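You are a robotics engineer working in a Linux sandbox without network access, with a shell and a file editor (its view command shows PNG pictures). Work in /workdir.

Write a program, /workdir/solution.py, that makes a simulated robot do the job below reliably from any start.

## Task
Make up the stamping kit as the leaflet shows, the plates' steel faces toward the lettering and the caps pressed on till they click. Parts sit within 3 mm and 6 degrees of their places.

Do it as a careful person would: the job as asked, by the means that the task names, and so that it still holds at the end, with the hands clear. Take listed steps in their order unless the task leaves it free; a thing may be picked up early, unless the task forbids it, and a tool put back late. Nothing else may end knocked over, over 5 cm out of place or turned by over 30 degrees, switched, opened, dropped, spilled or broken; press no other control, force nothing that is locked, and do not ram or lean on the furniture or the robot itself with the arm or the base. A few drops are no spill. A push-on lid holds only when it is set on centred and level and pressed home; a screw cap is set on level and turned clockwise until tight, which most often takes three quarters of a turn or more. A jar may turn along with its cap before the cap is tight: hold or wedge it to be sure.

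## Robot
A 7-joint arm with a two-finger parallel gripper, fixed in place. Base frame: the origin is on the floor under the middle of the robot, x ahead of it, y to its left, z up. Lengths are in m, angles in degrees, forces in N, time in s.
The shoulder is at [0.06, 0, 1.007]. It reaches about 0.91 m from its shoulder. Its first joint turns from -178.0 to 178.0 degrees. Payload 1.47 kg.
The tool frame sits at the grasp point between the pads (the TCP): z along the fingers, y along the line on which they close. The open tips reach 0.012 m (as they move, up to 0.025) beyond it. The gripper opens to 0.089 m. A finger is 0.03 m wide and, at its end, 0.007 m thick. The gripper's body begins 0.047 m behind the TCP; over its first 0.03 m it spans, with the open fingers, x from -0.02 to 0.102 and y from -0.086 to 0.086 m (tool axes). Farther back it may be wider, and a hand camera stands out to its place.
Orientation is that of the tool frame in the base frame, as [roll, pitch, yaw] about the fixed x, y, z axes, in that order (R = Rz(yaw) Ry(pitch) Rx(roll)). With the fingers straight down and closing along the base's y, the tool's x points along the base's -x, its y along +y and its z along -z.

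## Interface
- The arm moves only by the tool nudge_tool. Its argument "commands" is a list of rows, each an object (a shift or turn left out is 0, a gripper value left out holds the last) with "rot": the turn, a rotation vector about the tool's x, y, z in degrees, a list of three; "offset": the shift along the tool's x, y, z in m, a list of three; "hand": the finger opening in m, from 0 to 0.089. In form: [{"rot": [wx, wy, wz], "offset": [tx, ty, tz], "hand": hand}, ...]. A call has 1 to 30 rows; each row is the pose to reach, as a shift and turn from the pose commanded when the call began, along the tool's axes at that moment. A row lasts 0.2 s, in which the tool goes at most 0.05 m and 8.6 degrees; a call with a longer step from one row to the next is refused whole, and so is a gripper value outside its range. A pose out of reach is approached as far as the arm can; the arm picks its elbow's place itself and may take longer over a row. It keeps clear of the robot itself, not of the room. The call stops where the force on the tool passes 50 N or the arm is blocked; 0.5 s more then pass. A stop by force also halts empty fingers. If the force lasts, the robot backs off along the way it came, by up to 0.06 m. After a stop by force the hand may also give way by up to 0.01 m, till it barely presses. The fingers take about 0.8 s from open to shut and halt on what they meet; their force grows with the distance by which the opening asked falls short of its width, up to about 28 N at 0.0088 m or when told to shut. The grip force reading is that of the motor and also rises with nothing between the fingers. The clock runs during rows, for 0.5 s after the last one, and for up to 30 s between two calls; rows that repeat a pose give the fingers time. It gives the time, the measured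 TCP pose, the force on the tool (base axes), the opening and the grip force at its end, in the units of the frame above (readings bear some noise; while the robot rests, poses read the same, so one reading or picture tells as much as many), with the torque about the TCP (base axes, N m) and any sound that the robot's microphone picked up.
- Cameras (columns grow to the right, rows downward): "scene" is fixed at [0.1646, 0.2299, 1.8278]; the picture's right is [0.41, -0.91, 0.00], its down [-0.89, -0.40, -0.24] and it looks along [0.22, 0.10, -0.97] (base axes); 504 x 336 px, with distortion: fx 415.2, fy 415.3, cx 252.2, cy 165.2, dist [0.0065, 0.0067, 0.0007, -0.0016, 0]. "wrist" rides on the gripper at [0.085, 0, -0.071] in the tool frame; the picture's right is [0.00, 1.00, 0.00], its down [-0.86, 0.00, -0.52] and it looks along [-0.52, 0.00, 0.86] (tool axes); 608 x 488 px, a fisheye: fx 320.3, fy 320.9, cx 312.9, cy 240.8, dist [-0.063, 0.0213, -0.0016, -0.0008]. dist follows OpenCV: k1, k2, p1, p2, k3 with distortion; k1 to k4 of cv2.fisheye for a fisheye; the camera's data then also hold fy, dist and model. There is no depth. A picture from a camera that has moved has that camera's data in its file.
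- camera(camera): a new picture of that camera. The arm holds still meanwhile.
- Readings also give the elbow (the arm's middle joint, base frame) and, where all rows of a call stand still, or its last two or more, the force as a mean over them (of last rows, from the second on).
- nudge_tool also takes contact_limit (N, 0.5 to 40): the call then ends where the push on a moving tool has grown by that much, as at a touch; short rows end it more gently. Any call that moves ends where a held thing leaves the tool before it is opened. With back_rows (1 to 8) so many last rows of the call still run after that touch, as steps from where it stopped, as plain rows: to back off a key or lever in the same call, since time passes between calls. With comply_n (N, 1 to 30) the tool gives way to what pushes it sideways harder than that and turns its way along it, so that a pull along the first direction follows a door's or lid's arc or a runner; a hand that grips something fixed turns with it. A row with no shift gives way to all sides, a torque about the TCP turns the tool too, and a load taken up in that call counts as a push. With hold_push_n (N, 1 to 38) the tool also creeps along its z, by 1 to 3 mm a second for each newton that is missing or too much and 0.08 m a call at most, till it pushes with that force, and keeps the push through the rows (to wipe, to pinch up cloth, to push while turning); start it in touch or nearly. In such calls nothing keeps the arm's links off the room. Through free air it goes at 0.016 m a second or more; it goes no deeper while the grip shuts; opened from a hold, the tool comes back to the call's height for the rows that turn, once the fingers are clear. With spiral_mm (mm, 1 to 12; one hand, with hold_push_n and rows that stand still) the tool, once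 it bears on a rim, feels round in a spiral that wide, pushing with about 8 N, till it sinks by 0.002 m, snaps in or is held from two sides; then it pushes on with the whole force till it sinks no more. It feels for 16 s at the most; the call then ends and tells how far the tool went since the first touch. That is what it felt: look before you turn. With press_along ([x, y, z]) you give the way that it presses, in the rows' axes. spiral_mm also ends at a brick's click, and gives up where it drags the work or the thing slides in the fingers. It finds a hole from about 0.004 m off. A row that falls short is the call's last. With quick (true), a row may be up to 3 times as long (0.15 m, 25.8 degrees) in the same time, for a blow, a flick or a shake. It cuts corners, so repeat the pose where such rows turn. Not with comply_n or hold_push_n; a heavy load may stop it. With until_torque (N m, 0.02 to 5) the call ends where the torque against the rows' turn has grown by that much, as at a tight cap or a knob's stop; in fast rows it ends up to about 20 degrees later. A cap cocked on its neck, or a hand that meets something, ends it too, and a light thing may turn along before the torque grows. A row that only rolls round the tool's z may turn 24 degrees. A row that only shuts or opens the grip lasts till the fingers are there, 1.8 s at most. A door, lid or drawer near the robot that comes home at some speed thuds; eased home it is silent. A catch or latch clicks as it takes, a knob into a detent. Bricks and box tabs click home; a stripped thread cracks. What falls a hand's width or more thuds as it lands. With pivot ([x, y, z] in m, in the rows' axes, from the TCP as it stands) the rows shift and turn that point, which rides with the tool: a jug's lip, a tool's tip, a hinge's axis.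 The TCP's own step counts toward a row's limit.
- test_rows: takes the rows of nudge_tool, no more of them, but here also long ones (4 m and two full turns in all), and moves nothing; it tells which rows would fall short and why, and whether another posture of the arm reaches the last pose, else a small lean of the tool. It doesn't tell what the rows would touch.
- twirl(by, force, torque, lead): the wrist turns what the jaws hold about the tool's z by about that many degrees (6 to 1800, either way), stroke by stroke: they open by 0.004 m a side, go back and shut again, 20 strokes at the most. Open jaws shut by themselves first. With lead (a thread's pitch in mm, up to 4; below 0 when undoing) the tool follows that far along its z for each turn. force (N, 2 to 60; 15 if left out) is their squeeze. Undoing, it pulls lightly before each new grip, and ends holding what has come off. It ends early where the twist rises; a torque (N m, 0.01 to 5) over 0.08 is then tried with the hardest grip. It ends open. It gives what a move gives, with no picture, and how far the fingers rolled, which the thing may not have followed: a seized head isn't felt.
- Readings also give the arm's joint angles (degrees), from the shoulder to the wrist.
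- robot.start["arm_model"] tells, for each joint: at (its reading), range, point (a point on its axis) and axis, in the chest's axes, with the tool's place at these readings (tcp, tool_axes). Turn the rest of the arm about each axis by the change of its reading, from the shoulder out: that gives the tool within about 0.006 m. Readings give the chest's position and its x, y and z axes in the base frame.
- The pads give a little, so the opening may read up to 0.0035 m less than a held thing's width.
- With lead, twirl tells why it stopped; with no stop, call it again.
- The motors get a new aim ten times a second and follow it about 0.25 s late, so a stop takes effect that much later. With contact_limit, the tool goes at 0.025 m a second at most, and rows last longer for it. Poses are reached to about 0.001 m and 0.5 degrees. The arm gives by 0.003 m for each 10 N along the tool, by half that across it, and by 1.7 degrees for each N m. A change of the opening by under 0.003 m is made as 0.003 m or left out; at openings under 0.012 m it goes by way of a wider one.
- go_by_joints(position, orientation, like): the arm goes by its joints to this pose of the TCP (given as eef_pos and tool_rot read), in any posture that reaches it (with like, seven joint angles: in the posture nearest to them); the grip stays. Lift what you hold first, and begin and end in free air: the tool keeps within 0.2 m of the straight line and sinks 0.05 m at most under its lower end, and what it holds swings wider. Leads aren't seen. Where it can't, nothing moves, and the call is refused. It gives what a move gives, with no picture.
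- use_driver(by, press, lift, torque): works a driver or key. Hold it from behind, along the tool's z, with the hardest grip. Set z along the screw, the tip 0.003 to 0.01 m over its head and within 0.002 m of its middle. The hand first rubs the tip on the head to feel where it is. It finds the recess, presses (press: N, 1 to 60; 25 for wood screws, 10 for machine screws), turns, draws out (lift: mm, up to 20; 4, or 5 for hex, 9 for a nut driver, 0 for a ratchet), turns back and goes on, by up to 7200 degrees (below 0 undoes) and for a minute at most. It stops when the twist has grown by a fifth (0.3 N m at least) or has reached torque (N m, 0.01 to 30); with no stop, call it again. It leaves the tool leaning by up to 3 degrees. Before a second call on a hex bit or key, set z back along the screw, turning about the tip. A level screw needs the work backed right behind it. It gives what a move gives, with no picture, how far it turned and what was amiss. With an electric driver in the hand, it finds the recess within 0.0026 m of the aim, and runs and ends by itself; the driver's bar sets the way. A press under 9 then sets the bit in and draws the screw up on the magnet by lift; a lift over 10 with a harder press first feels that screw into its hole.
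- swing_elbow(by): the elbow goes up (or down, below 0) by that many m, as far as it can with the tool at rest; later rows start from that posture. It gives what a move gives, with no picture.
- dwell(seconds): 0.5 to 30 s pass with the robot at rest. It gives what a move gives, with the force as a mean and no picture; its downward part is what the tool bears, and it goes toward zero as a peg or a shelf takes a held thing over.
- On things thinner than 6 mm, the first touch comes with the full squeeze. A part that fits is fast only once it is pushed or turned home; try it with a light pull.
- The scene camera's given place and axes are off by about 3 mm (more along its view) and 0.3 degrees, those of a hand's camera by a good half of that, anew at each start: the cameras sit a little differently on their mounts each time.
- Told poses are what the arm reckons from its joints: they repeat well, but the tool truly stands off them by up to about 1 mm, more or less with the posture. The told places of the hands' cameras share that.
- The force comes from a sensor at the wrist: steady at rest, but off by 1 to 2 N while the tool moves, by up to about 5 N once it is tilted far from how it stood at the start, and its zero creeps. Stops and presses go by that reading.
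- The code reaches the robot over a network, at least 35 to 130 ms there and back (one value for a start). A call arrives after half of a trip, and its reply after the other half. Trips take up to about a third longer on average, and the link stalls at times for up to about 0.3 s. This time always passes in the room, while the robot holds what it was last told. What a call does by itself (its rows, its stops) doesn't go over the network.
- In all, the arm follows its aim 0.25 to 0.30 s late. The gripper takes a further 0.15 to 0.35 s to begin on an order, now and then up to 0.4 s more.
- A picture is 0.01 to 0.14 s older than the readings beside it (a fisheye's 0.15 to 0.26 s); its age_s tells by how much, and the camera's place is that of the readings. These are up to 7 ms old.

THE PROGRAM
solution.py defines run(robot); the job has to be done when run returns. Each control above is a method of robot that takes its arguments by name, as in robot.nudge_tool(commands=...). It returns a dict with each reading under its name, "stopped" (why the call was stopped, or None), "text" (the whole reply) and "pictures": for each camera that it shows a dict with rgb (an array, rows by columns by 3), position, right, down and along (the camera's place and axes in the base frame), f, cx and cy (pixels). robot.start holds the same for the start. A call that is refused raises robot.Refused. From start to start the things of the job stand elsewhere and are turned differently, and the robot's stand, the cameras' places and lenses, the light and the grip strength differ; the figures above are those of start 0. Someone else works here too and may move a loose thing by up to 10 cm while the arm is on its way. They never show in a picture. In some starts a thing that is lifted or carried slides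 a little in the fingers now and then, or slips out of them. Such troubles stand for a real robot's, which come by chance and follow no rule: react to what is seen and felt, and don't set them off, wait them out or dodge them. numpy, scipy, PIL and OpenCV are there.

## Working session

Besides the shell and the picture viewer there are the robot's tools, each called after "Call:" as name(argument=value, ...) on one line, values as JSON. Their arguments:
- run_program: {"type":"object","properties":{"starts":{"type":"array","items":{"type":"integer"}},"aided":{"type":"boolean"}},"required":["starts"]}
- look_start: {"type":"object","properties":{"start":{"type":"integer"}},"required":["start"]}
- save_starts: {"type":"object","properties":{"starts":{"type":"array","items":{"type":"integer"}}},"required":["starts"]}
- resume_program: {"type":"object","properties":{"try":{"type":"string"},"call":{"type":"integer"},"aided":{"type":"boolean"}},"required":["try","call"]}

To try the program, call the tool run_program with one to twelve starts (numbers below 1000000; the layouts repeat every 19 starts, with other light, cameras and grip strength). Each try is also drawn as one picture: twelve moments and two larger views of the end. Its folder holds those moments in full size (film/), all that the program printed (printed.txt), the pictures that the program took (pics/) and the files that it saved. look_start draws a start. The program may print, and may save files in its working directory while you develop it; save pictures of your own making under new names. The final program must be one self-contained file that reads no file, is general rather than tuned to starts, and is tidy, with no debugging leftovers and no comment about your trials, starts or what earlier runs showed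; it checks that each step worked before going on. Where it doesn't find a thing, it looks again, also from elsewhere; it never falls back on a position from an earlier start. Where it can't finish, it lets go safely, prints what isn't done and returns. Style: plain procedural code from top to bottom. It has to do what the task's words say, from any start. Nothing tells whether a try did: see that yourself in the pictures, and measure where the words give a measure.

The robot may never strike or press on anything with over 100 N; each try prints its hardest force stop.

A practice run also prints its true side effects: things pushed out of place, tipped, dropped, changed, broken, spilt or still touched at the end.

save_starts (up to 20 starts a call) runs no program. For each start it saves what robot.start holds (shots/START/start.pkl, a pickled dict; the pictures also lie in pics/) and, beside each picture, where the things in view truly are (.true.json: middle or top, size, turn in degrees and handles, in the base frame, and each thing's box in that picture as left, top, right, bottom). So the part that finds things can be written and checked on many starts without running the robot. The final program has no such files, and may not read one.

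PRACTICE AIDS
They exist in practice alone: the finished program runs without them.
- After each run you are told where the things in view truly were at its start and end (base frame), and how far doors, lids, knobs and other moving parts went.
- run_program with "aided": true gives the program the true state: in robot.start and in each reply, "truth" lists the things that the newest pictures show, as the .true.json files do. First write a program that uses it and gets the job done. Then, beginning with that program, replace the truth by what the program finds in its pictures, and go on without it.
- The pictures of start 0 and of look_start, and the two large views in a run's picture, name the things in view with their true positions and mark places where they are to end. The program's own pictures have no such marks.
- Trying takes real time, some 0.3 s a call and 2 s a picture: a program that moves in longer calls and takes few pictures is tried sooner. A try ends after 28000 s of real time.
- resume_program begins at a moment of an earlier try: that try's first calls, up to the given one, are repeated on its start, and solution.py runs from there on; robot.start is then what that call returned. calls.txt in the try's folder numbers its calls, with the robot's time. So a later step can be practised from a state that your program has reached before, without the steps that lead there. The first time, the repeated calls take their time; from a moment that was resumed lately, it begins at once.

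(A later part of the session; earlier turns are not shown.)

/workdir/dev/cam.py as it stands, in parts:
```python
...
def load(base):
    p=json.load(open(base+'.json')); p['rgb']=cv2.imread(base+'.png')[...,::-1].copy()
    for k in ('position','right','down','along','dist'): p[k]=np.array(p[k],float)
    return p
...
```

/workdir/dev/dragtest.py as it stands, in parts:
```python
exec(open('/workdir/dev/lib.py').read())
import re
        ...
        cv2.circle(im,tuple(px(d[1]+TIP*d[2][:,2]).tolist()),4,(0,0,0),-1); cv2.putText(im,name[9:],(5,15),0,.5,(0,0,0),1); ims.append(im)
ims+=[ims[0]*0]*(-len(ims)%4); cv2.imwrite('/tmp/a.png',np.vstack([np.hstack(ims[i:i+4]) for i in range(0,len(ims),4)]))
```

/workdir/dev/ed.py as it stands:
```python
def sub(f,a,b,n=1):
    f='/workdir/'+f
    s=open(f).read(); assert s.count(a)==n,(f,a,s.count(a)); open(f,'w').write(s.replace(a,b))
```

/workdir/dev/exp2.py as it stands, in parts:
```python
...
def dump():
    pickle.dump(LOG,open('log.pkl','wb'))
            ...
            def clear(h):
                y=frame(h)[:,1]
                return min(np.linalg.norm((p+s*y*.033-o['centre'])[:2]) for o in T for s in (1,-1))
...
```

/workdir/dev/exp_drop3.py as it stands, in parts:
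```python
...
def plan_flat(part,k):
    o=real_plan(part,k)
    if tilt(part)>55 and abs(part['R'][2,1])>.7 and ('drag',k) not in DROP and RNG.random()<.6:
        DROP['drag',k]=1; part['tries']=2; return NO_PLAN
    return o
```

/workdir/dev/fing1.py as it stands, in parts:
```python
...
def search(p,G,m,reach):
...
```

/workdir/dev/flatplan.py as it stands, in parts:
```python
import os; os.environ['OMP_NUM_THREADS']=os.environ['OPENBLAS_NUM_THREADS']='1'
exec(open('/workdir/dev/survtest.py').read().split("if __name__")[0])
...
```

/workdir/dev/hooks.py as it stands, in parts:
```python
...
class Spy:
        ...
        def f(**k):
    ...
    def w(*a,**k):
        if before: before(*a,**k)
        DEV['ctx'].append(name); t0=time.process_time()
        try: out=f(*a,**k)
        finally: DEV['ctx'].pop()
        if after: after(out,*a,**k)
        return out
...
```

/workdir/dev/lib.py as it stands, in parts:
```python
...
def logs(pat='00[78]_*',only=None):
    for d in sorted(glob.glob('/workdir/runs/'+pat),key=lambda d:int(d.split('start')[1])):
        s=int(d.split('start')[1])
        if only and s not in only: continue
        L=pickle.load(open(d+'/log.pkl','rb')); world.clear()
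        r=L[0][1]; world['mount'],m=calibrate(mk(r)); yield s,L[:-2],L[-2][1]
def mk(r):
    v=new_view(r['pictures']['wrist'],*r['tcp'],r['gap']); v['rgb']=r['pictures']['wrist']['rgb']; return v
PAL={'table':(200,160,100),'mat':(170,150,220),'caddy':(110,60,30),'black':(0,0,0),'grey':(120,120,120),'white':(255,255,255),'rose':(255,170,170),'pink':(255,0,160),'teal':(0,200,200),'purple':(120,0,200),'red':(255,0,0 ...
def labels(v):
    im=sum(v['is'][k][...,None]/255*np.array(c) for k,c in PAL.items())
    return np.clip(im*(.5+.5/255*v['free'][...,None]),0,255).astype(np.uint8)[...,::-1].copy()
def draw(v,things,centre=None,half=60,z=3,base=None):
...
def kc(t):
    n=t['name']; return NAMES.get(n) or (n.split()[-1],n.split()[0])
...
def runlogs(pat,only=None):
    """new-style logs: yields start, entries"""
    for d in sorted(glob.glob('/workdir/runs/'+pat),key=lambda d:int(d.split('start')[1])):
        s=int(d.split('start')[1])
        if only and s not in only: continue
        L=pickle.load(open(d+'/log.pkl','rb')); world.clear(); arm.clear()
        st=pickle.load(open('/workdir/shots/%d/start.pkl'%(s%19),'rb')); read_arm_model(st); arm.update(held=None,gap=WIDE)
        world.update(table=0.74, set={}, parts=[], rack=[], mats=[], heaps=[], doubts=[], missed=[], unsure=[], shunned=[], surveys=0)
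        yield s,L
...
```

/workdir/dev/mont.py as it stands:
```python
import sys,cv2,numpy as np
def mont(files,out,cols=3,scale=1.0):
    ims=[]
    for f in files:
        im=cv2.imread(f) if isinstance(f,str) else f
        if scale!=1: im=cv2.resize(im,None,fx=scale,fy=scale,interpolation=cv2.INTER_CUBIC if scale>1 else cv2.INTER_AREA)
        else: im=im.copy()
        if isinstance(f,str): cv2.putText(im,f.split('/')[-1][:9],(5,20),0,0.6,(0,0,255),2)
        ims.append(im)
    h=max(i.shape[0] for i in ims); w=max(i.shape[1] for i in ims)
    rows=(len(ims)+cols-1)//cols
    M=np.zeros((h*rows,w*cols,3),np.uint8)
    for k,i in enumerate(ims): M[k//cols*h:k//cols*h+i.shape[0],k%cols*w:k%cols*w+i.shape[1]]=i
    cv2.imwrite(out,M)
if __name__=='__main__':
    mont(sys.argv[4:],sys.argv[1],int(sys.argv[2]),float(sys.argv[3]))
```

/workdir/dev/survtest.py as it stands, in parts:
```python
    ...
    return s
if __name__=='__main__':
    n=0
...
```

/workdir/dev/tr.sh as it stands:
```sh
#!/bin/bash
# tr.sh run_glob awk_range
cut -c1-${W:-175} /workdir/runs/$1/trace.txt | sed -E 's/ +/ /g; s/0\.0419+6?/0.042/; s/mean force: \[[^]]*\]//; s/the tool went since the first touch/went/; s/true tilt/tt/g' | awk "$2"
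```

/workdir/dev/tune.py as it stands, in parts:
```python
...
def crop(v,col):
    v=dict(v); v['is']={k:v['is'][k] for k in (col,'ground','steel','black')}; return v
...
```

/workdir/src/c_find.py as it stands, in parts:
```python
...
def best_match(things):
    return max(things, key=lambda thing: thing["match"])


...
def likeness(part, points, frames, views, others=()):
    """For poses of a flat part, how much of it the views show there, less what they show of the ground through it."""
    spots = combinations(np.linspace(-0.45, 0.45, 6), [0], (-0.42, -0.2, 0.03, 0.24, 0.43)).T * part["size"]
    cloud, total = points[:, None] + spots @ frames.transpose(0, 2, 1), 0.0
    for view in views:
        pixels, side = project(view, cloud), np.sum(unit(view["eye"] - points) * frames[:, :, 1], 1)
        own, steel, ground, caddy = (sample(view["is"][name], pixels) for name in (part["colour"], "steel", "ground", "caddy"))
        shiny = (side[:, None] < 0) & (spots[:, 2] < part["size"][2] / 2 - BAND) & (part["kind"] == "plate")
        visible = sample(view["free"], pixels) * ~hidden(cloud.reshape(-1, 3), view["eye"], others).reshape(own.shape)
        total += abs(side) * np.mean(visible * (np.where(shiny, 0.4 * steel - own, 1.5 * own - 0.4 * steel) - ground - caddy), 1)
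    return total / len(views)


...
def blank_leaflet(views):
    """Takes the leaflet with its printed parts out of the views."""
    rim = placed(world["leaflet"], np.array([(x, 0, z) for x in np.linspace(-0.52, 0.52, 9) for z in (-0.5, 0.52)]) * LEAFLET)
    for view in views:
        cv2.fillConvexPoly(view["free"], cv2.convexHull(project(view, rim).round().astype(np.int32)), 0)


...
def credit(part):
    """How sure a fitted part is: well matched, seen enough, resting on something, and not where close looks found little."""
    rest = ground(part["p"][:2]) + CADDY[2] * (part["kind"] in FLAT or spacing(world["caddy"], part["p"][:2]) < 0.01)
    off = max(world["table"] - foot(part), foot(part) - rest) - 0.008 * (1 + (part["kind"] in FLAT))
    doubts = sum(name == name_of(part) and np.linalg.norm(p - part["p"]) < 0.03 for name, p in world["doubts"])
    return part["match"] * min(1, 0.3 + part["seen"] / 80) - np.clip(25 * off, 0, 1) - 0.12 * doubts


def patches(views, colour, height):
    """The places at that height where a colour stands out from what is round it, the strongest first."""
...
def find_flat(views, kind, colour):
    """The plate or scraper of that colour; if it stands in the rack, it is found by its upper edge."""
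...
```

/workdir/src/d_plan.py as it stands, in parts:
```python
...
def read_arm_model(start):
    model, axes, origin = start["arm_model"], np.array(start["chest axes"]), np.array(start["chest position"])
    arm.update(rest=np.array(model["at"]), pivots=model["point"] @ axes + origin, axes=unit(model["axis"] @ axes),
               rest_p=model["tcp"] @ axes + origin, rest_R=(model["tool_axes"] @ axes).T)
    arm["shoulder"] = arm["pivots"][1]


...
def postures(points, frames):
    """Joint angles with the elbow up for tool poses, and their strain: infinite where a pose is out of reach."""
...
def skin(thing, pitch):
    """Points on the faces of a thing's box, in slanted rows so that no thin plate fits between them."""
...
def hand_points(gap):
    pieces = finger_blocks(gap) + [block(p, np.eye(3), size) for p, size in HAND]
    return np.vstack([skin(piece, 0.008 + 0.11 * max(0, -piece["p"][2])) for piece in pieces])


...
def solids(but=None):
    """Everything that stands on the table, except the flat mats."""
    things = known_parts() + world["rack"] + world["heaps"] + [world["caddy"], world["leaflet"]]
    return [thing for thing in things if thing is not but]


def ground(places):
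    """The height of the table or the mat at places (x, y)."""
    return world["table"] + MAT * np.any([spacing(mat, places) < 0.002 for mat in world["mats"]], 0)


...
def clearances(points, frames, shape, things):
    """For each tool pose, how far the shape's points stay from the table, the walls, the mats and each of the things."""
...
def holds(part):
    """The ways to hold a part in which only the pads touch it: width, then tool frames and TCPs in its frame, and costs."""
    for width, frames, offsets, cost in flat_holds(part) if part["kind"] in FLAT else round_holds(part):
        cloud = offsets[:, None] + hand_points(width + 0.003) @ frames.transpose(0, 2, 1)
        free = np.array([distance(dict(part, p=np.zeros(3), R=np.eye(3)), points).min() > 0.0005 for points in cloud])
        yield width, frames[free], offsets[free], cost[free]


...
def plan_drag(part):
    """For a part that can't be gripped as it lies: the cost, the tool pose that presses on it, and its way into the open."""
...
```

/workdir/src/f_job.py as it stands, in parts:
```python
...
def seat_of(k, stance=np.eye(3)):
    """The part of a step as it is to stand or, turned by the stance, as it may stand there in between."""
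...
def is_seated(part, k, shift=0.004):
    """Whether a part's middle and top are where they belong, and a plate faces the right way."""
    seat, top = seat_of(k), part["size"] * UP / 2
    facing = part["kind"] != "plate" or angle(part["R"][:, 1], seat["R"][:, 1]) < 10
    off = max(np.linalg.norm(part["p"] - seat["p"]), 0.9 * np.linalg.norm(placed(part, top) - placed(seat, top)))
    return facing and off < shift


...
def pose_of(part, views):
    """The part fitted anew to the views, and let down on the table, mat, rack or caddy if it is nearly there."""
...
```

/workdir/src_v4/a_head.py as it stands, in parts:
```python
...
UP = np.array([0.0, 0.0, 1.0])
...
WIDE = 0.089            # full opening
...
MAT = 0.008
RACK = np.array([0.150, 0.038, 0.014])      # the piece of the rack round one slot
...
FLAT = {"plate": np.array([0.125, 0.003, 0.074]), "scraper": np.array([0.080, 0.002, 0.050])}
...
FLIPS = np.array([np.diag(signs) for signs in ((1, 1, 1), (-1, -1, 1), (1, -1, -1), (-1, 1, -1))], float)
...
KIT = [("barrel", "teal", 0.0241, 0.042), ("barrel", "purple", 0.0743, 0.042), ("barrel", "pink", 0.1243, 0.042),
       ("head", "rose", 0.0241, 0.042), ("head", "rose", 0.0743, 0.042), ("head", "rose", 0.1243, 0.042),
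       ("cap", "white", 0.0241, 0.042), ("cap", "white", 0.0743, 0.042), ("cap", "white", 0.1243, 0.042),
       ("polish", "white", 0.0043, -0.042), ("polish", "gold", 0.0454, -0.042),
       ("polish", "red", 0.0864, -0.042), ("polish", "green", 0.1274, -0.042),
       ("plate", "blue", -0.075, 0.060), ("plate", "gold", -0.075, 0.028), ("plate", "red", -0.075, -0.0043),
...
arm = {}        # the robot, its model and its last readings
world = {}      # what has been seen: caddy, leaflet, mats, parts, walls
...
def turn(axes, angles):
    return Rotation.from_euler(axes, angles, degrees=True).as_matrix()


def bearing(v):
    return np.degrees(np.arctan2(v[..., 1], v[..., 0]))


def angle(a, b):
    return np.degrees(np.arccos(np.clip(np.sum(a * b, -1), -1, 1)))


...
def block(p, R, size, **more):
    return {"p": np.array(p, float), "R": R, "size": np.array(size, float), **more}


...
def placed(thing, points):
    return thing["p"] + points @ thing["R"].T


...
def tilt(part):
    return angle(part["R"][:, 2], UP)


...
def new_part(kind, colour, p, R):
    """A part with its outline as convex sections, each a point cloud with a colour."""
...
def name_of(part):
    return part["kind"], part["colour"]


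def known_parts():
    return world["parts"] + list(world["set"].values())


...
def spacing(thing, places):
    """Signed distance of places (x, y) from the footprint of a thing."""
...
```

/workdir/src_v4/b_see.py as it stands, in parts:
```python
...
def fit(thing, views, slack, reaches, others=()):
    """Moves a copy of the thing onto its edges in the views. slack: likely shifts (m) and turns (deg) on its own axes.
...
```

```bash
cd /workdir && cat > /tmp/v.py <<'E'
exec(open('/workdir/dev/lib.py').read())
def pics(run,times,crop=(30,400,90,530),z=.8):
    L=pickle.load(open('/workdir/runs/%s/log.pkl'%run,'rb')); R=[r for c,r in L if c!='world']; out=[]
    for t in times:
        r=min(R,key=lambda r:abs(r['t']-t)); im=r['pictures']['wrist']['rgb'][crop[0]:crop[1],crop[2]:crop[3],::-1].copy(); cv2.putText(im,'%s %.0f'%(run[9:],r['t']),(5,20),0,.6,(0,255,0),2); out.append(cv2.resize(im,None,fx=z,fy=z,interpolation=cv2.INTER_AREA))
    return out
ims=[]
for a in sys.argv[1:]:
    run,ts=a.split(':'); ims+=pics(glob.glob('/workdir/runs/'+run)[0].split('/')[-1],[float(t) for t in ts.split(',')])
ims+=[ims[0]*0]*(-len(ims)%4); cv2.imwrite('/tmp/a.png',np.vstack([np.hstack(ims[i:i+4]) for i in range(0,len(ims),4)]))
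E
cp /tmp/v.py dev/pics.py; python3 dev/pics.py 024_start120:955,978,997,1130 024_start122:200,212,222,255; W=150 dev/tr.sh 024_start120 '$1>1090 && $1<1500' | grep -v "^ *[0-9.]* [a-z]* [a-z]* \["| head -12
```

```text
1098.1 SURVEY True mount [-1.8 -1.1 -1.5 -1.8 2.9 -1.3] caddy m 0.45 err [-0.2 -1. -0.4] dyaw 0.4 leaflet 0.81 mats 2 heaps 1 parts 14 set 3
1128.7 examine False orange scraper [0.530 -0.001 0.764] tilt 84 m 0.74 n 607 | err [ 0.4 -0.4 0.6] tt 93 dyaw -0
1184.2 SURVEY True mount [-1.8 -1.1 -1.5 -1.8 2.9 -1.3] caddy m 0.44 err [ 0.3 -1. -0.4] dyaw 0.3 leaflet 0.80 mats 2 heaps 1 parts 14 set 3
1213.8 examine False orange scraper [0.531 -0.001 0.765] tilt 86 m 0.70 n 178 | err [1.2 0.3 2.4] tt 93 dyaw 0
1269.6 SURVEY True mount [-1.8 -1.1 -1.5 -1.8 2.9 -1.3] caddy m 0.45 err [ 0.2 -0.8 -0.4] dyaw 0.4 leaflet 0.79 mats 2 heaps 1 parts 14 set 3
1299.2 examine False orange scraper [0.531 -0.001 0.764] tilt 84 m 0.72 n 602 | err [ 0.8 -0.1 1.5] tt 93 dyaw -0
1354.2 SURVEY True mount [-1.8 -1.1 -1.5 -1.8 2.9 -1.3] caddy m 0.45 err [ 0.2 -0.8 -0.4] dyaw 0.4 leaflet 0.81 mats 2 heaps 1 parts 14 set 3
1383.1 examine False orange scraper [0.531 -0.001 0.765] tilt 86 m 0.74 n 174 | err [1. 0.5 1.9] tt 93 dyaw 0
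1402.0 inspect 2
1402.0 === step 15 ('plate', 'red') call 724
1457.3 SURVEY True mount [-1.8 -1.1 -1.5 -1.8 2.9 -1.3] caddy m 0.41 err [ 0.3 -1. -0.4] dyaw 0.3 leaflet 0.80 mats 2 heaps 1 parts 15 set 2
1488.0 examine True red plate [0.451 -0.214 0.809] tilt 17 m 0.78 n 219 | err [ 0.7 -0.9 1.3] tt 17 dyaw 0
```

View /tmp/a.png

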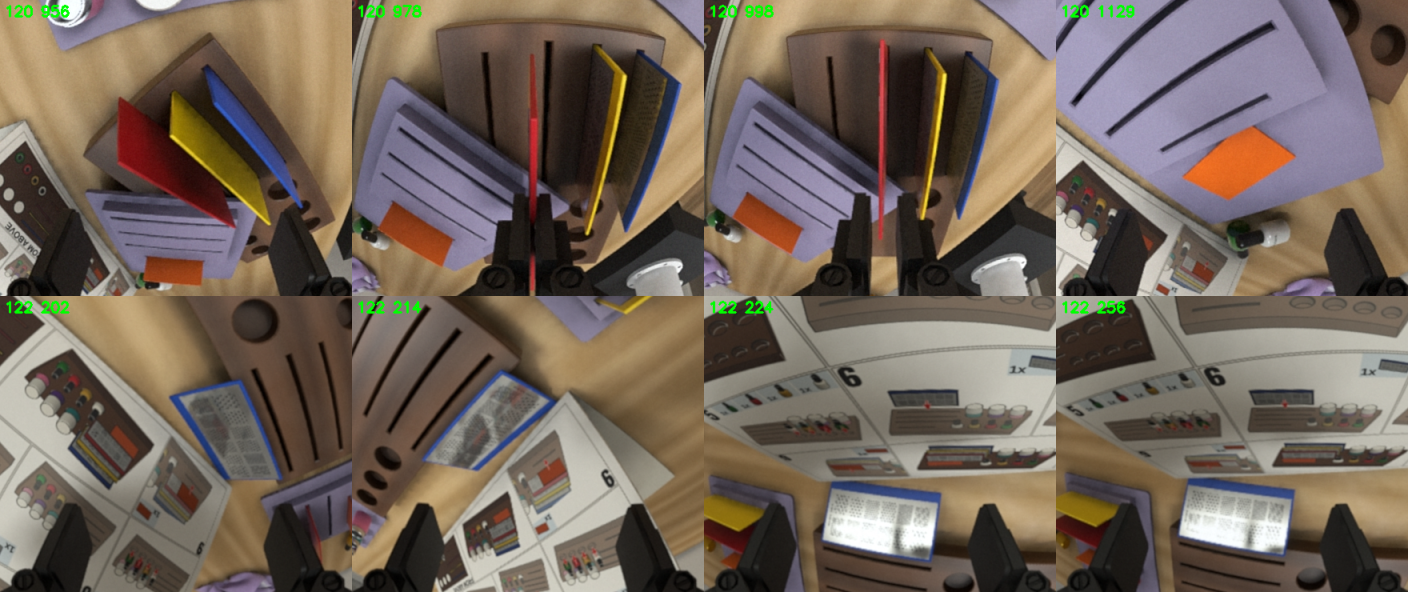

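```bash
cd /workdir && python3 dev/pics.py 024_start120:335,353,368,395; sed -n '186,200p' runs/024_start120/calls.txt | cut -c1-200;  W=150 dev/tr.sh 024_start120 '/step 13/,/step 15/' | grep -v "touch$" | head -30; grep -o '"name": "[^"]*"' shots/6/pics/*scene.true.json | sort | uniq -c
```

```text
186 353.5 s camera
187 356.8 s nudge_tool
188 363.4 s nudge_tool
189 367.2 s nudge_tool
190 368.2 s nudge_tool
191 368.4 s camera
192 369.4 s nudge_tool
193 370.3 s nudge_tool
194 371.1 s nudge_tool
195 373.3 s nudge_tool
196 374.7 s nudge_tool
197 376.4 s nudge_tool
198 381.0 s nudge_tool
199 382.2 s nudge_tool
200 383.9 s nudge_tool
 63.6 === step 13 ('plate', 'blue') call 42
 95.4 examine True blue plate [0.462 0.140 0.784] tilt 1 m 0.77 n 130 | err [-0.4 -0.2 -0.5] tt 0 dyaw 0
 95.4 plan 2.2 ('head 90 tilt 1', 'open 0.018 w 0.003', False, 'head -63 tilt 0')
 102.4 drift [-0. -0.3 0. ]
 110.4 pick True gap 0.0027 blue plate [0.461 0.139 0.825] tilt 1 m 0.77 n 130 | err [-0.5 -0.7 0.1] tt 1 dyaw -0
 112.3 DROPPED [471.4 100.5 921.1]
 116.3 travel failed [0.397, -0.229, 0.874] head -63 tilt 0 [0.471, 0.101, 0.921]
 116.3 insert False
 172.6 SURVEY True mount [-1.8 -1.1 -1.5 -1.8 2.9 -1.3] caddy m 0.79 err [-0.4 -0.7 -0.4] dyaw 0.3 leaflet 0.82 mats 2 heaps 1 parts 17 set 0
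 172.6 orange scraper [0.427 0.139 0.780] tilt 0 m 0.61 n 210 | err [-0.5 -0.9 6.6] tt 0 dyaw 0
 172.6 rose head [0.368 -0.431 0.761] tilt 180 m 0.87 n 122 | err [ 0.5 -1.5 0.1] tt 0
 172.6 rose head [0.301 -0.387 0.753] tilt 180 m 0.67 n 129 | err [ 0.4 -0.6 -0. ] tt 90
 211.3 examine True blue plate [0.481 0.109 0.793] tilt 34 m 0.63 n 266 | err [-0.3 -0.6 -0.2] tt 32 dyaw -0
 211.3 plan 22.7 ('head 85 tilt 34', 'open 0.018 w 0.003', False, 'head -63 tilt 10')
 221.2 drift [ 0.5 -0.1 -0. ]
 229.1 pick True gap 0.0027 blue plate [0.481 0.109 0.832] tilt 33 m 0.63 n 266 | err [-1.1 -0.1 0.2] tt 33 dyaw -0
 237.6 aim True caddy m 0.75 err [-0.6 0.3 0.3] dyaw 0.4 held blue plate [0.397 -0.230 0.835] tilt 0 m 0.63 n 266 | err [-0.5 0.4 -0. ] true til
 243.2 feel [ 0. -0. -0.1]
 256.4 confirm None
 256.4 insert True
 268.9 examine True blue plate [0.389 -0.235 0.791] tilt 0 m 0.87 n 130 | err [-0.5 0.1 -0.1] tt 0 dyaw -0
 268.9 === step 14 ('plate', 'gold') call 141
 283.2 examine True gold plate [0.530 0.140 0.785] tilt 0 m 0.87 n 130 | err [-0.1 -0.4 -0.2] tt 0 dyaw 0
 283.2 plan 7.1 ('head 90 tilt 0', 'open 0.012 w 0.003', False, 'head -63 tilt 0')
 289.4 drift [-0. -0.1 -0. ]
 297.3 pick True gap 0.0027 gold plate [0.529 0.140 0.824] tilt 0 m 0.87 n 130 | err [-1.1 -0.3 0.5] tt 0 dyaw -0
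 304.5 aim True caddy m 0.64 err [-0.2 0.2 0.4] dyaw 0.5 held gold plate [0.427 -0.214 0.834] tilt 0 m 0.87 n 130 | err [-0.4 0.2 0.5] true til
 309.9 feel [ 0. -0. 0.8]
 318.3 call 169 {'hold_push_n': 4.5} z 0.8424 F [-0.6, 0.3, -0.3] 
 320.5 call 170 {'hold_push_n': 4.5} z 0.8300 F [-3.8, 4.3, 7.9] 
      1 "name": "blue backed plate"
      1 "name": "gold mini polish"
      1 "name": "green mini polish"
      1 "name": "pink stamper barrel"
      1 "name": "plain scraper"
      1 "name": "purple stamper barrel"
      1 "name": "red backed plate"
      1 "name": "red mini polish"
      3 "name": "silicone head"
      1 "name": "stamper cap"
      1 "name": "stamping caddy"
      1 "name": "teal stamper barrel"
      1 "name": "white mini polish"
      1 "name": "yellow backed plate"
```

View /tmp/a.png

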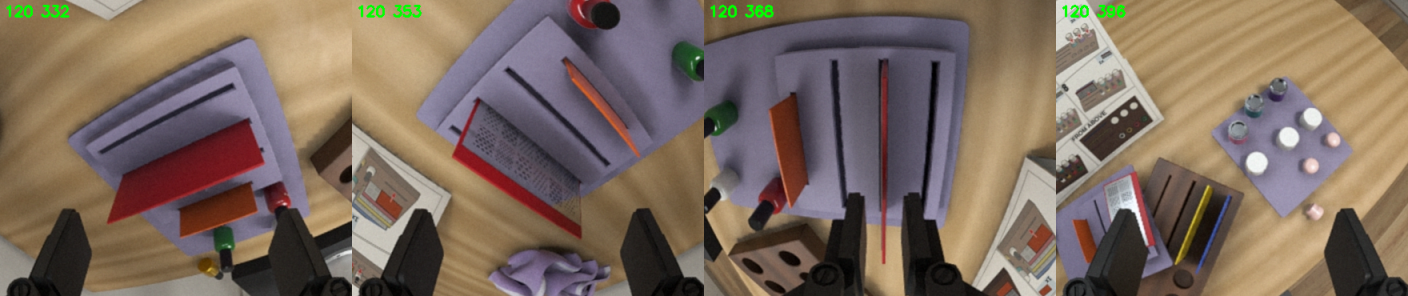

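```bash
cd /workdir && cat > dev/mkflat.py <<'E'
# stores, for each survey that shows a fallen flat, the raw views and world
exec(open('/workdir/dev/lib.py').read())
import os
os.makedirs('/workdir/dev/fl',exist_ok=True)
for d in sorted(glob.glob('/workdir/runs/'+sys.argv[1])):
    L=pickle.load(open(d+'/log.pkl','rb')); far=[]; n=0; done=[]
    for i,(c,r) in enumerate(L):
        if c!='world':
            if 'survey' in c: far.append(r)
            continue
        n+=1; R=[]
        for c2,r2 in L[i+1:]:
            if c2=='world' or 'examine' not in c2 or len(R)==3: break
            R.append(r2)
        for t in far[-1]['truth']:
            if kc(t)[0] in FLAT and 12<t['tilt']<168 and not any(np.linalg.norm(np.subtract(t['centre'],x))<.015 for x in done):
                done.append(t['centre']); slim=lambda q:dict(q,truth=None,pictures={'wrist':q['pictures']['wrist']})
                pickle.dump((t,r,[slim(q) for q in far],[slim(q) for q in R]),open('/workdir/dev/fl/%s_%d_%s.pkl'%(d.split('/')[-1],n,kc(t)[1]),'wb'))
        far=[]
E
python3 dev/mkflat.py '024_*'; ls dev/fl | wc -l
cat > dev/flreg.py <<'E'
import os; os.environ['OMP_NUM_THREADS']=os.environ['OPENBLAS_NUM_THREADS']='1'
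exec(open('/workdir/dev/lib.py').read())
cv2.setNumThreads(1)
import re,multiprocessing as mp
def load(f):
    t,W,far,R=pickle.load(open(f,'rb')); s=int(f.split('start')[1].split('_')[0])
    world.clear(); arm.clear(); read_arm_model(pickle.load(open('/workdir/shots/%d/start.pkl'%(s%19),'rb'))); arm.update(held=None,gap=WIDE); world.update(W); world['doubts']=[]; world['missed']=[]
    world['parts']=[p for p in world['parts'] if name_of(p)!=kc(t)]
    V=[mk(r) for r in far[:11]]; blank_leaflet(V); return t,V,[mk(r) for r in R]
def like(p,V,others): return likeness(p,p['p'][None],p['R'][None],V,others)[0]
def one(f):
    t,V,E=load(f); keep=world['parts']; world['parts']=[p for p in keep if p['kind'] in FLAT]
    p=find_flat(V,*kc(t)); world['parts']=keep
    d=lambda p,V:'err %3.0f t %3.0f m %.2f n %3d like %.2f'%(np.linalg.norm(p['p']-t['centre'])*1e3,tilt(p),p['match'],p['seen'],like(p,V,solids()))
    o='%s tt %3d | %s cr %.2f'%(f.split('/')[-1][9:-4].ljust(14),t['tilt'],d(p,V),credit(p))
    if len(E)>1 and np.linalg.norm(np.cross(np.subtract(t['centre'],E[0]['eye']),E[0]['axes'][2]))<.08: o+=' | '+d(pose_of(p,E),E)
    return o
if __name__=='__main__':
    with mp.Pool(2) as P:
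        for o in P.imap(one,[f for f in sorted(glob.glob('/workdir/dev/fl/*')) if re.search(sys.argv[1],f)]): print(o,flush=True)
E
python3 dev/flreg.py .
```

```text
19
120_2_blue     tt  32 | err   1 t  31 m 0.52 n 790 like 0.06 cr 0.52 | err   1 t  34 m 0.63 n 266 like 0.04
120_3_orange   tt  13 | err   1 t  13 m 0.46 n 591 like 0.20 cr 0.46 | err   3 t  13 m 0.88 n  73 like 0.26
120_3_red      tt  84 | err   1 t  84 m 0.58 n 932 like 0.13 cr 0.58 | err   0 t  84 m 0.65 n  86 like 0.08
120_4_red      tt 106 | err   2 t 107 m 0.61 n 971 like 0.25 cr 0.61 | err   3 t 108 m 0.66 n 187 like 0.25
120_5_red      tt  99 | err   1 t 100 m 0.60 n 954 like 0.24 cr 0.60 | err   1 t 100 m 0.77 n 220 like 0.29
120_7_orange   tt  93 | err   1 t  84 m 0.74 n 607 like 0.00 cr 0.74 | err   1 t  84 m 0.00 n   0 like 0.00
120_7_red      tt  17 | err   2 t  17 m 0.65 n 781 like 0.19 cr 0.65
121_3_red      tt  92 | err   1 t  93 m 0.83 n 816 like 0.82 cr 0.83 | err   1 t  93 m 0.65 n 301 like 0.67
122_2_blue     tt 117 | err  86 t  85 m 0.64 n 223 like 0.02 cr 0.64 | err  87 t  89 m 0.55 n 106 like 0.04
122_3_gold     tt  70 | err   1 t  68 m 0.90 n 835 like 0.66 cr 0.90 | err   1 t  68 m 0.75 n 312 like 1.09
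123_2_red      tt  90 | err   2 t  87 m 0.61 n 691 like 0.30 cr 0.61 | err   1 t  90 m 0.75 n 288 like 0.43
123_3_orange   tt  71 | err   1 t  69 m 0.84 n 593 like 0.55 cr 0.84 | err   2 t  71 m 0.84 n 175 like 1.03
123_3_red      tt  90 | err   1 t  87 m 0.55 n 1117 like 0.36 cr 0.55
123_4_orange   tt 105 | err   1 t  74 m 0.77 n 584 like 0.53 cr 0.77 | err   1 t  74 m 0.80 n 194 like 0.90
124_3_orange   tt  90 | err   1 t  90 m 0.86 n 723 like 0.80 cr 0.86 | err   0 t  89 m 0.83 n 208 like 1.00
124_4_orange   tt  90 | err   2 t  90 m 0.89 n 655 like 0.85 cr 0.89 | err   1 t  90 m 0.75 n 206 like 0.85
124_5_orange   tt  90 | err   2 t  90 m 0.91 n 580 like 0.79 cr 0.91 | err   1 t  89 m 0.79 n 210 like 1.11
125_2_blue     tt  48 | err   1 t  47 m 0.83 n 876 like 0.53 cr 0.83 | err   1 t  48 m 0.90 n 274 like 1.18
125_3_orange   tt  79 | err   1 t  78 m 0.84 n 544 like 0.85 cr 0.84 | err   1 t  79 m 0.77 n 208 like 1.07
```

```bash
cd /workdir && cat > /tmp/t.py <<'E'
exec(open('/workdir/dev/flreg.py').read().split("if __name__")[0])
t,V,E=load('/workdir/dev/fl/024_start122_2_blue.pkl'); print(t['centre'],t['yaw'])
world['parts']=[p for p in world['parts'] if p['kind'] in FLAT]
print([ (g.round(3).tolist(),round(float(s),2)) for h in (0.004, 0.03, 0.065) for g, s in islice(patches(V,'blue',h), 3)])
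best=[]
for sg in (1,-1):
    p=new_part('plate','blue',t['centre'],turn('xz',[sg*t['tilt'],t['yaw']])); f=fit(p,V,[.004]*3+[4]*3,(5,3,2,2),known_parts()); print(sg,'%.2f'%f['match'],f['seen'],like(p,V,known_parts()),like(f,V,known_parts()),like(f,E,solids()),fit(p,E,[.004]*3+[4]*3,(5,3,2,2),solids())['match']); best.append(f)
f=best_match(best)
p=find_flat(V,'plate','blue'); print(p['p'],like(p,V,known_parts()))
ims=[]
for v in V[:3]+V[8:11]+E[:2]:
    ims.append(np.vstack([draw(v,[p],f['p'],55,1),draw(v,[],f['p'],55,1,labels(v))]))
cv2.imwrite('/tmp/a.png',cv2.resize(np.hstack(ims),None,fx=1.5,fy=1.5))
E
python3 /tmp/t.py
```

```text
[0.546, -0.02, 0.758] -90.0
[([0.576, -0.032, 0.744], 0.3), ([0.576, -0.068, 0.744], 0.3), ([0.576, 0.024, 0.744], 0.3), ([0.568, 0.0, 0.77], 0.34), ([0.568, -0.028, 0.77], 0.3), ([0.568, 0.028, 0.77], 0.29), ([0.56, -0.004, 0.805], 0.25), ([0.56, -0.032, 0.805], 0.24), ([0.56, 0.024, 0.805], 0.18)]
1 0.54 692 -0.27450314378751267 -0.0405231375678683 -0.02824956867364542 0.25550650458973617
-1 0.65 823 0.22504496963527681 0.21046902938838377 0.4236131258474963 0.7596367344574544
[ 0.63 -0.04  0.77] 0.018104843872770806
```

View /tmp/a.png

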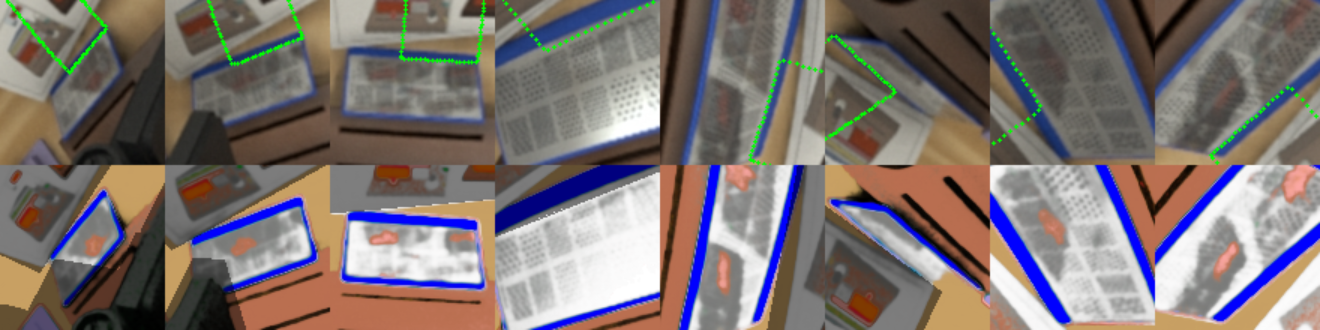

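```bash
cd /workdir && python3 - <<'E'
exec(open('/workdir/dev/ed.py').read())
sub('src/c_find.py','''        total += abs(side) * np.mean(visible * (np.where(shiny, 0.4 * steel - own, 1.5 * own - 0.4 * steel) - ground - caddy), 1)
''','''        fitting = np.where(shiny, 0.4 * steel - own, 1.5 * own - 0.4 * steel) - ground - caddy
        total += abs(side) * np.mean(visible * fitting - 0.25 * (1 - visible), 1)
''')
E
python3 dev/flreg.py .
```

```text
120_2_blue     tt  32 | err   2 t  29 m 0.49 n 792 like 0.02 cr 0.49 | err   1 t  34 m 0.63 n 266 like 0.03
120_3_orange   tt  13 | err   1 t  13 m 0.46 n 591 like 0.13 cr 0.46 | err   3 t  13 m 0.88 n  73 like 0.17
120_3_red      tt  84 | err   1 t  84 m 0.58 n 932 like -0.02 cr 0.58 | err   0 t  84 m 0.65 n  86 like -0.08
120_4_red      tt 106 | err   2 t 107 m 0.61 n 971 like 0.18 cr 0.61 | err   3 t 108 m 0.65 n 187 like 0.18
120_5_red      tt  99 | err   1 t 100 m 0.60 n 953 like 0.16 cr 0.60 | err   1 t 100 m 0.77 n 220 like 0.21
120_7_orange   tt  93 | err   1 t  84 m 0.74 n 606 like -0.18 cr 0.74 | err   1 t  84 m 0.00 n   0 like -0.18
120_7_red      tt  17 | err   2 t  17 m 0.65 n 781 like 0.16 cr 0.65
121_3_red      tt  92 | err   1 t  93 m 0.83 n 816 like 0.78 cr 0.83 | err   1 t  93 m 0.65 n 301 like 0.67
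122_2_blue     tt 117 | err   1 t 118 m 0.65 n 823 like 0.19 cr 0.65 | err   2 t 119 m 0.76 n 302 like 0.42
122_3_gold     tt  70 | err   1 t  68 m 0.90 n 835 like 0.64 cr 0.90 | err   1 t  68 m 0.75 n 312 like 1.09
123_2_red      tt  90 | err   2 t  87 m 0.61 n 690 like 0.26 cr 0.61 | err   1 t  90 m 0.76 n 287 like 0.43
123_3_orange   tt  71 | err   1 t  69 m 0.83 n 602 like 0.51 cr 0.83 | err   2 t  71 m 0.84 n 175 like 1.02
123_3_red      tt  90 | err   1 t  87 m 0.55 n 1117 like 0.36 cr 0.55
123_4_orange   tt 105 | err   1 t  74 m 0.77 n 600 like 0.50 cr 0.77 | err   1 t  74 m 0.80 n 194 like 0.89
124_3_orange   tt  90 | err   1 t  90 m 0.86 n 713 like 0.79 cr 0.86 | err   0 t  89 m 0.82 n 206 like 1.00
124_4_orange   tt  90 | err   2 t  90 m 0.89 n 640 like 0.83 cr 0.89 | err   1 t  90 m 0.75 n 208 like 0.85
124_5_orange   tt  90 | err   2 t  90 m 0.91 n 580 like 0.76 cr 0.91 | err   1 t  89 m 0.79 n 204 like 1.11
125_2_blue     tt  48 | err   1 t  47 m 0.83 n 875 like 0.51 cr 0.83 | err   1 t  48 m 0.90 n 274 like 1.16
125_3_orange   tt  79 | err   1 t  78 m 0.84 n 534 like 0.80 cr 0.84 | err   1 t  79 m 0.77 n 206 like 1.07
```

```bash
cd /workdir && cat > dev/mkworlds.py <<'E'
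exec(open('/workdir/dev/lib.py').read())
out={}
for d in sorted(glob.glob('/workdir/runs/0[12]*'))[::-1]:
    s=int(d.split('start')[1])
    if s%19 in out: continue
    try: L=pickle.load(open(d+'/log.pkl','rb'))
    except Exception: continue
    W=[r for c,r in L if c=='world']
    if not W or len(W[0]['parts'])!=17 or len(W[0]['mount'])!=6 or 'heaps' not in W[0]: continue
    W=W[0]; T=[r for c,r in L if c!='world' and 'survey' in c][:11]
    for p in W['parts']:
        if p['kind'] in FLAT:
            t=[t for r in T for t in r['truth'] if kc(t)==name_of(p)][0]; p.update(p=np.array(t['centre']),R=turn('z',t['yaw']))
    W['rack']=[block([*p['p'][:2],W['table']+MAT+.007],p['R'],RACK) for p in W['parts'] if p['kind'] in FLAT]
    W.update(doubts=[],missed=[],unsure=[],shunned=[]); out[s%19]=W
print(sorted(out)); pickle.dump(out,open('/workdir/dev/worlds.pkl','wb'))
E
python3 dev/mkworlds.py
cat > dev/cover.py <<'E'
import os; os.environ['OMP_NUM_THREADS']=os.environ['OPENBLAS_NUM_THREADS']='1'
exec(open('/workdir/dev/lib.py').read())
cv2.setNumThreads(1)
import multiprocessing as mp,copy
WS=pickle.load(open('/workdir/dev/worlds.pkl','rb'))
def scene(s,k,seed):
    world.clear(); arm.clear(); read_arm_model(pickle.load(open('/workdir/shots/%d/start.pkl'%s,'rb'))); arm.update(held=None,gap=WIDE); world.update(copy.deepcopy(WS[s]))
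    world['parts']=[p for p in world['parts'] if p['kind'] in FLAT and [x[:2] for x in KIT].index(name_of(p))>=k]
    for j in range(k): world['set'][j]=seat_of(j)
    part=[p for p in world['parts'] if name_of(p)==KIT[k][:2]][0]; rng=np.random.default_rng(seed); a,b=part['p'].copy(),seat_of(k)['p']
    while True:
        part['p']=a+(b-a)*rng.random()+rng.normal(size=3)*.06; part['R']=turn('xz',[rng.choice([90,-90]),rng.uniform(0,360)])
        S=skin(part,.01)[:,:2]; g=ground(S)
        if min(spacing(t,S).min() for t in solids(part))>.001 and (ground(part['p'][:2])==g.max()): part['p'][2]=g.max()+part['size'][1]/2; return part
def one(a):
    s,k,seed=a; part=scene(*a); o='%2d %d %s'%(s,k,'steel' if part['R'][2,1]<0 else 'back '); ok=0
    for it in range(7):
        cost,g,p,R=plan_flat(part,k)
        if cost==np.inf:
            c,_,_,way=plan_drag(part); o+=' | drag c%.0f %.0fmm'%(c,np.linalg.norm(way)*1e3)
            if c==np.inf or o.count('drag')>3: break
            part['p']=part['p']+way; part['p'][2]=ground(part['p'][:2])+part['size'][1]/2; continue
        o+=' | c%.0f %.0f>%.0f w%.0f %s'%(cost,angle(g[1][:,2],-UP),angle(R[:,2],-UP),g[3]*1e3,'slot' if p is None else 'mat'); M=R@g[1].T
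        if p is None:
            st=np.round(world['caddy']['R'].T@M@part['R']); e=seat_of(k,st); part.update(p=e['p'],R=e['R'])
            if is_seated(part,k) or (k==16 and abs(st[2,2])>.5): ok=1; break
        else: part['p']=p+M@(part['p']-g[0]); part['R']=M@part['R']
    return ok,o
if __name__=='__main__':
    jobs=[(s,k,s*100+k+1000*n) for s in sorted(WS) for k in eval(sys.argv[1]) for n in eval(sys.argv[2])]
    with mp.Pool(2) as P: res=P.map(one,jobs,1)
    pickle.dump((jobs,res),open('/tmp/cover.pkl','wb'))
    for ok,o in res:
        if not ok: print(o)
    print(sum(r[0] for r in res),len(res),'with drag',sum('drag' in r[1] for r in res),'with mat',sum('mat' in r[1] for r in res))
E
time python3 dev/cover.py '(13,14,15,16)' '(0,)'
```

```text
[0, 1, 2, 3, 4, 5, 6, 7, 8, 9, 10, 11, 12, 13, 14, 15, 16, 17]
 7 15 back  | drag c491 80mm | drag c130 80mm | drag c123 20mm | drag c124 20mm
 9 14 back  | drag c3 60mm | drag c3 100mm | drag c2 20mm | drag c2 20mm
 9 15 steel | drag c7 60mm | drag c5 20mm | drag c5 20mm | drag c5 20mm
11 13 steel | drag c10 40mm | drag c10 80mm | drag c10 80mm | drag c10 80mm
11 14 steel | drag c11 60mm | drag c10 20mm | drag c10 20mm | drag c10 80mm
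11 15 back  | drag c10 20mm | drag c10 80mm | drag c10 20mm | drag c9 20mm
17 14 steel | drag c403 20mm | drag c124 40mm | drag c125 20mm | drag c124 20mm
65 72 with drag 13 with mat 27
real	4m41.012s
user	9m8.412s
sys	0m3.543s
```

```bash
cd /workdir && cat > dev/why2.py <<'E'
exec(open('/workdir/dev/cover.py').read().split("if __name__")[0])
for a in sys.argv[1:]:
    s,k=map(int,a.split(',')[:2]); part=scene(s,k,s*100+k+1000*int((a+',0').split(',')[2])); c=world['caddy']
    print(a,'caddy',c['p'][:2],'yaw rel %.0f'%((bearing(c['R'][:,0])-bearing(c['p'])+180)%360-180),'seat r %.2f'%np.linalg.norm((seat_of(k)['p']-arm['shoulder'])[:2]),'mat r %.2f'%np.linalg.norm((world['mats'][1]['p']-arm['shoulder'])[:2]))
    things=solids(part); names=['table','wall','mat','mat']+['caddy' if t is world['caddy'] else 'leaflet' if t is world['leaflet'] else t.get('colour','')+t.get('kind','') or 'rack' for t in things]
    ways=list(holds(part)); widths=np.concatenate([np.full(len(w[1]),w[0]) for w in ways]); frames,offsets,worry=(np.concatenate([w[n] for w in ways]) for n in (1,2,3))
    def blockers(thing,sel):
        R=thing['R']@frames[sel]; P=placed(thing,offsets[sel]); ok=R[:,2,2]<-.3; R=R[ok]; P=P[ok]; w=widths[sel][0]
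        if not len(P): return 'none steep'
        st=postures(P,R)[1]; G=np.min([clearances(P-b*R[:,:,2],R,hand_points(w+.009),things) for b in (0,.02,.045)],0); m=G.min(1)
        o=np.argsort(-m)[:3]
        return len(P),'reach',int((st<np.inf).sum()),'free',int((m>.0005).sum()),'both',int(((m>.0005)&(st<np.inf)).sum()),[('%.1f'%(m[i]*1e3),names[G[i].argmin()],'%.0f'%angle(R[i,:,2],-UP),int(st[i]<np.inf)) for i in o]
    up=np.sign(part['R'][2,1]); sel=(widths>.01)&(frames[:,1,2]*up<0)
    for i,f in enumerate(FLIPS):
        e=seat_of(k,turn('y',90)@f); print('   end',i,'normal y %+d'%np.sign(e['R'][:,1]@c['R'][:,1]),blockers(e,sel))
E
python3 dev/why2.py 7,15 9,14 9,15 11,13 11,14 11,15 17,14 | sed 's/np.float64//g' | cut -c1-170
```

```text
7,15 caddy [ 0.49 -0.14] yaw rel -75 seat r 0.44 mat r 0.61
   end 0 normal y +1 (40, 'reach', 15, 'free', 6, 'both', 3, [('18.1', 'goldplate', '32', 0), ('18.1', 'goldplate', '32', 1), ('13.8', 'goldplate', '45', 0)])
   end 1 normal y -1 (40, 'reach', 12, 'free', 27, 'both', 10, [('50.0', 'mat', '32', 1), ('50.0', 'mat', '32', 1), ('38.0', 'whitepolish', '45', 1)])
   end 2 normal y -1 (40, 'reach', 12, 'free', 27, 'both', 10, [('50.0', 'mat', '32', 1), ('50.0', 'mat', '32', 1), ('38.0', 'whitepolish', '45', 0)])
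   end 3 normal y +1 (40, 'reach', 15, 'free', 6, 'both', 3, [('18.1', 'goldplate', '32', 1), ('18.1', 'goldplate', '32', 0), ('13.8', 'goldplate', '45', 0)])
9,14 caddy [0.45 0.26] yaw rel 4 seat r 0.40 mat r 0.59
   end 0 normal y +1 (40, 'reach', 32, 'free', 12, 'both', 11, [('18.1', 'blueplate', '32', 1), ('18.1', 'blueplate', '32', 1), ('13.6', 'blueplate', '45', 1)])
   end 1 normal y -1 (40, 'reach', 33, 'free', 26, 'both', 24, [('50.0', 'mat', '32', 1), ('50.0', 'mat', '32', 1), ('46.9', 'blueplate', '45', 1)])
   end 2 normal y -1 (40, 'reach', 33, 'free', 26, 'both', 24, [('50.0', 'mat', '32', 1), ('50.0', 'mat', '32', 1), ('46.9', 'blueplate', '45', 1)])
   end 3 normal y +1 (40, 'reach', 32, 'free', 12, 'both', 11, [('18.1', 'blueplate', '32', 1), ('18.1', 'blueplate', '32', 1), ('13.6', 'blueplate', '45', 1)])
9,15 caddy [0.45 0.26] yaw rel 4 seat r 0.40 mat r 0.59
   end 0 normal y +1 (40, 'reach', 32, 'free', 27, 'both', 23, [('50.0', 'mat', '32', 1), ('50.0', 'mat', '32', 1), ('38.0', 'whitepolish', '45', 1)])
   end 1 normal y -1 (40, 'reach', 32, 'free', 12, 'both', 11, [('18.1', 'goldplate', '32', 1), ('18.1', 'goldplate', '32', 1), ('13.8', 'goldplate', '45', 1)])
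   end 2 normal y -1 (40, 'reach', 32, 'free', 12, 'both', 11, [('18.1', 'goldplate', '32', 1), ('18.1', 'goldplate', '32', 1), ('13.8', 'goldplate', '45', 1)])
   end 3 normal y +1 (40, 'reach', 32, 'free', 27, 'both', 23, [('50.0', 'mat', '32', 1), ('50.0', 'mat', '32', 1), ('38.0', 'whitepolish', '45', 1)])
11,13 caddy [ 0.47 -0.1 ] yaw rel 5 seat r 0.34 mat r 0.60
   end 0 normal y +1 (40, 'reach', 30, 'free', 24, 'both', 19, [('50.0', 'mat', '45', 1), ('50.0', 'mat', '45', 1), ('50.0', 'mat', '32', 1)])
   end 1 normal y -1 (40, 'reach', 29, 'free', 26, 'both', 20, [('50.0', 'mat', '32', 1), ('50.0', 'mat', '32', 1), ('50.0', 'mat', '45', 1)])
   end 2 normal y -1 (40, 'reach', 29, 'free', 26, 'both', 20, [('50.0', 'mat', '45', 1), ('50.0', 'mat', '45', 1), ('50.0', 'mat', '32', 1)])
   end 3 normal y +1 (40, 'reach', 30, 'free', 24, 'both', 19, [('50.0', 'mat', '32', 1), ('50.0', 'mat', '32', 1), ('50.0', 'mat', '45', 1)])
11,14 caddy [ 0.47 -0.1 ] yaw rel 5 seat r 0.34 mat r 0.60
   end 0 normal y +1 (40, 'reach', 28, 'free', 26, 'both', 20, [('50.0', 'mat', '32', 1), ('50.0', 'mat', '32', 1), ('46.9', 'blueplate', '45', 1)])
   end 1 normal y -1 (40, 'reach', 30, 'free', 12, 'both', 11, [('18.1', 'blueplate', '32', 1), ('18.1', 'blueplate', '32', 1), ('13.6', 'blueplate', '45', 1)])
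   end 2 normal y -1 (40, 'reach', 30, 'free', 12, 'both', 11, [('18.1', 'blueplate', '32', 1), ('18.1', 'blueplate', '32', 1), ('13.6', 'blueplate', '45', 1)])
   end 3 normal y +1 (40, 'reach', 28, 'free', 26, 'both', 20, [('50.0', 'mat', '32', 1), ('50.0', 'mat', '32', 1), ('46.9', 'blueplate', '45', 1)])
11,15 caddy [ 0.47 -0.1 ] yaw rel 5 seat r 0.34 mat r 0.60
   end 0 normal y +1 (40, 'reach', 30, 'free', 12, 'both', 11, [('18.1', 'goldplate', '32', 1), ('18.1', 'goldplate', '32', 1), ('13.8', 'goldplate', '45', 1)])
   end 1 normal y -1 (40, 'reach', 28, 'free', 27, 'both', 20, [('50.0', 'mat', '32', 1), ('50.0', 'mat', '32', 1), ('38.0', 'whitepolish', '45', 1)])
   end 2 normal y -1 (40, 'reach', 28, 'free', 27, 'both', 20, [('50.0', 'mat', '32', 1), ('50.0', 'mat', '32', 1), ('38.0', 'whitepolish', '45', 1)])
   end 3 normal y +1 (40, 'reach', 30, 'free', 12, 'both', 11, [('18.1', 'goldplate', '32', 1), ('18.1', 'goldplate', '32', 1), ('13.8', 'goldplate', '45', 1)])
17,14 caddy [0.54 0.4 ] yaw rel -84 seat r 0.65 mat r 0.68
   end 0 normal y +1 (40, 'reach', 15, 'free', 26, 'both', 12, [('50.0', 'mat', '32', 1), ('50.0', 'mat', '32', 0), ('46.9', 'blueplate', '45', 1)])
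   end 1 normal y -1 (40, 'reach', 0, 'free', 3, 'both', 0, [('18.1', 'blueplate', '32', 0), ('10.3', 'leaflet', '32', 0), ('2.7', 'blueplate', '32', 0)])
   end 2 normal y -1 (40, 'reach', 0, 'free', 3, 'both', 0, [('18.1', 'blueplate', '32', 0), ('10.3', 'leaflet', '32', 0), ('2.7', 'blueplate', '32', 0)])
   end 3 normal y +1 (40, 'reach', 15, 'free', 26, 'both', 12, [('50.0', 'mat', '32', 0), ('50.0', 'mat', '32', 1), ('46.9', 'blueplate', '45', 0)])
```

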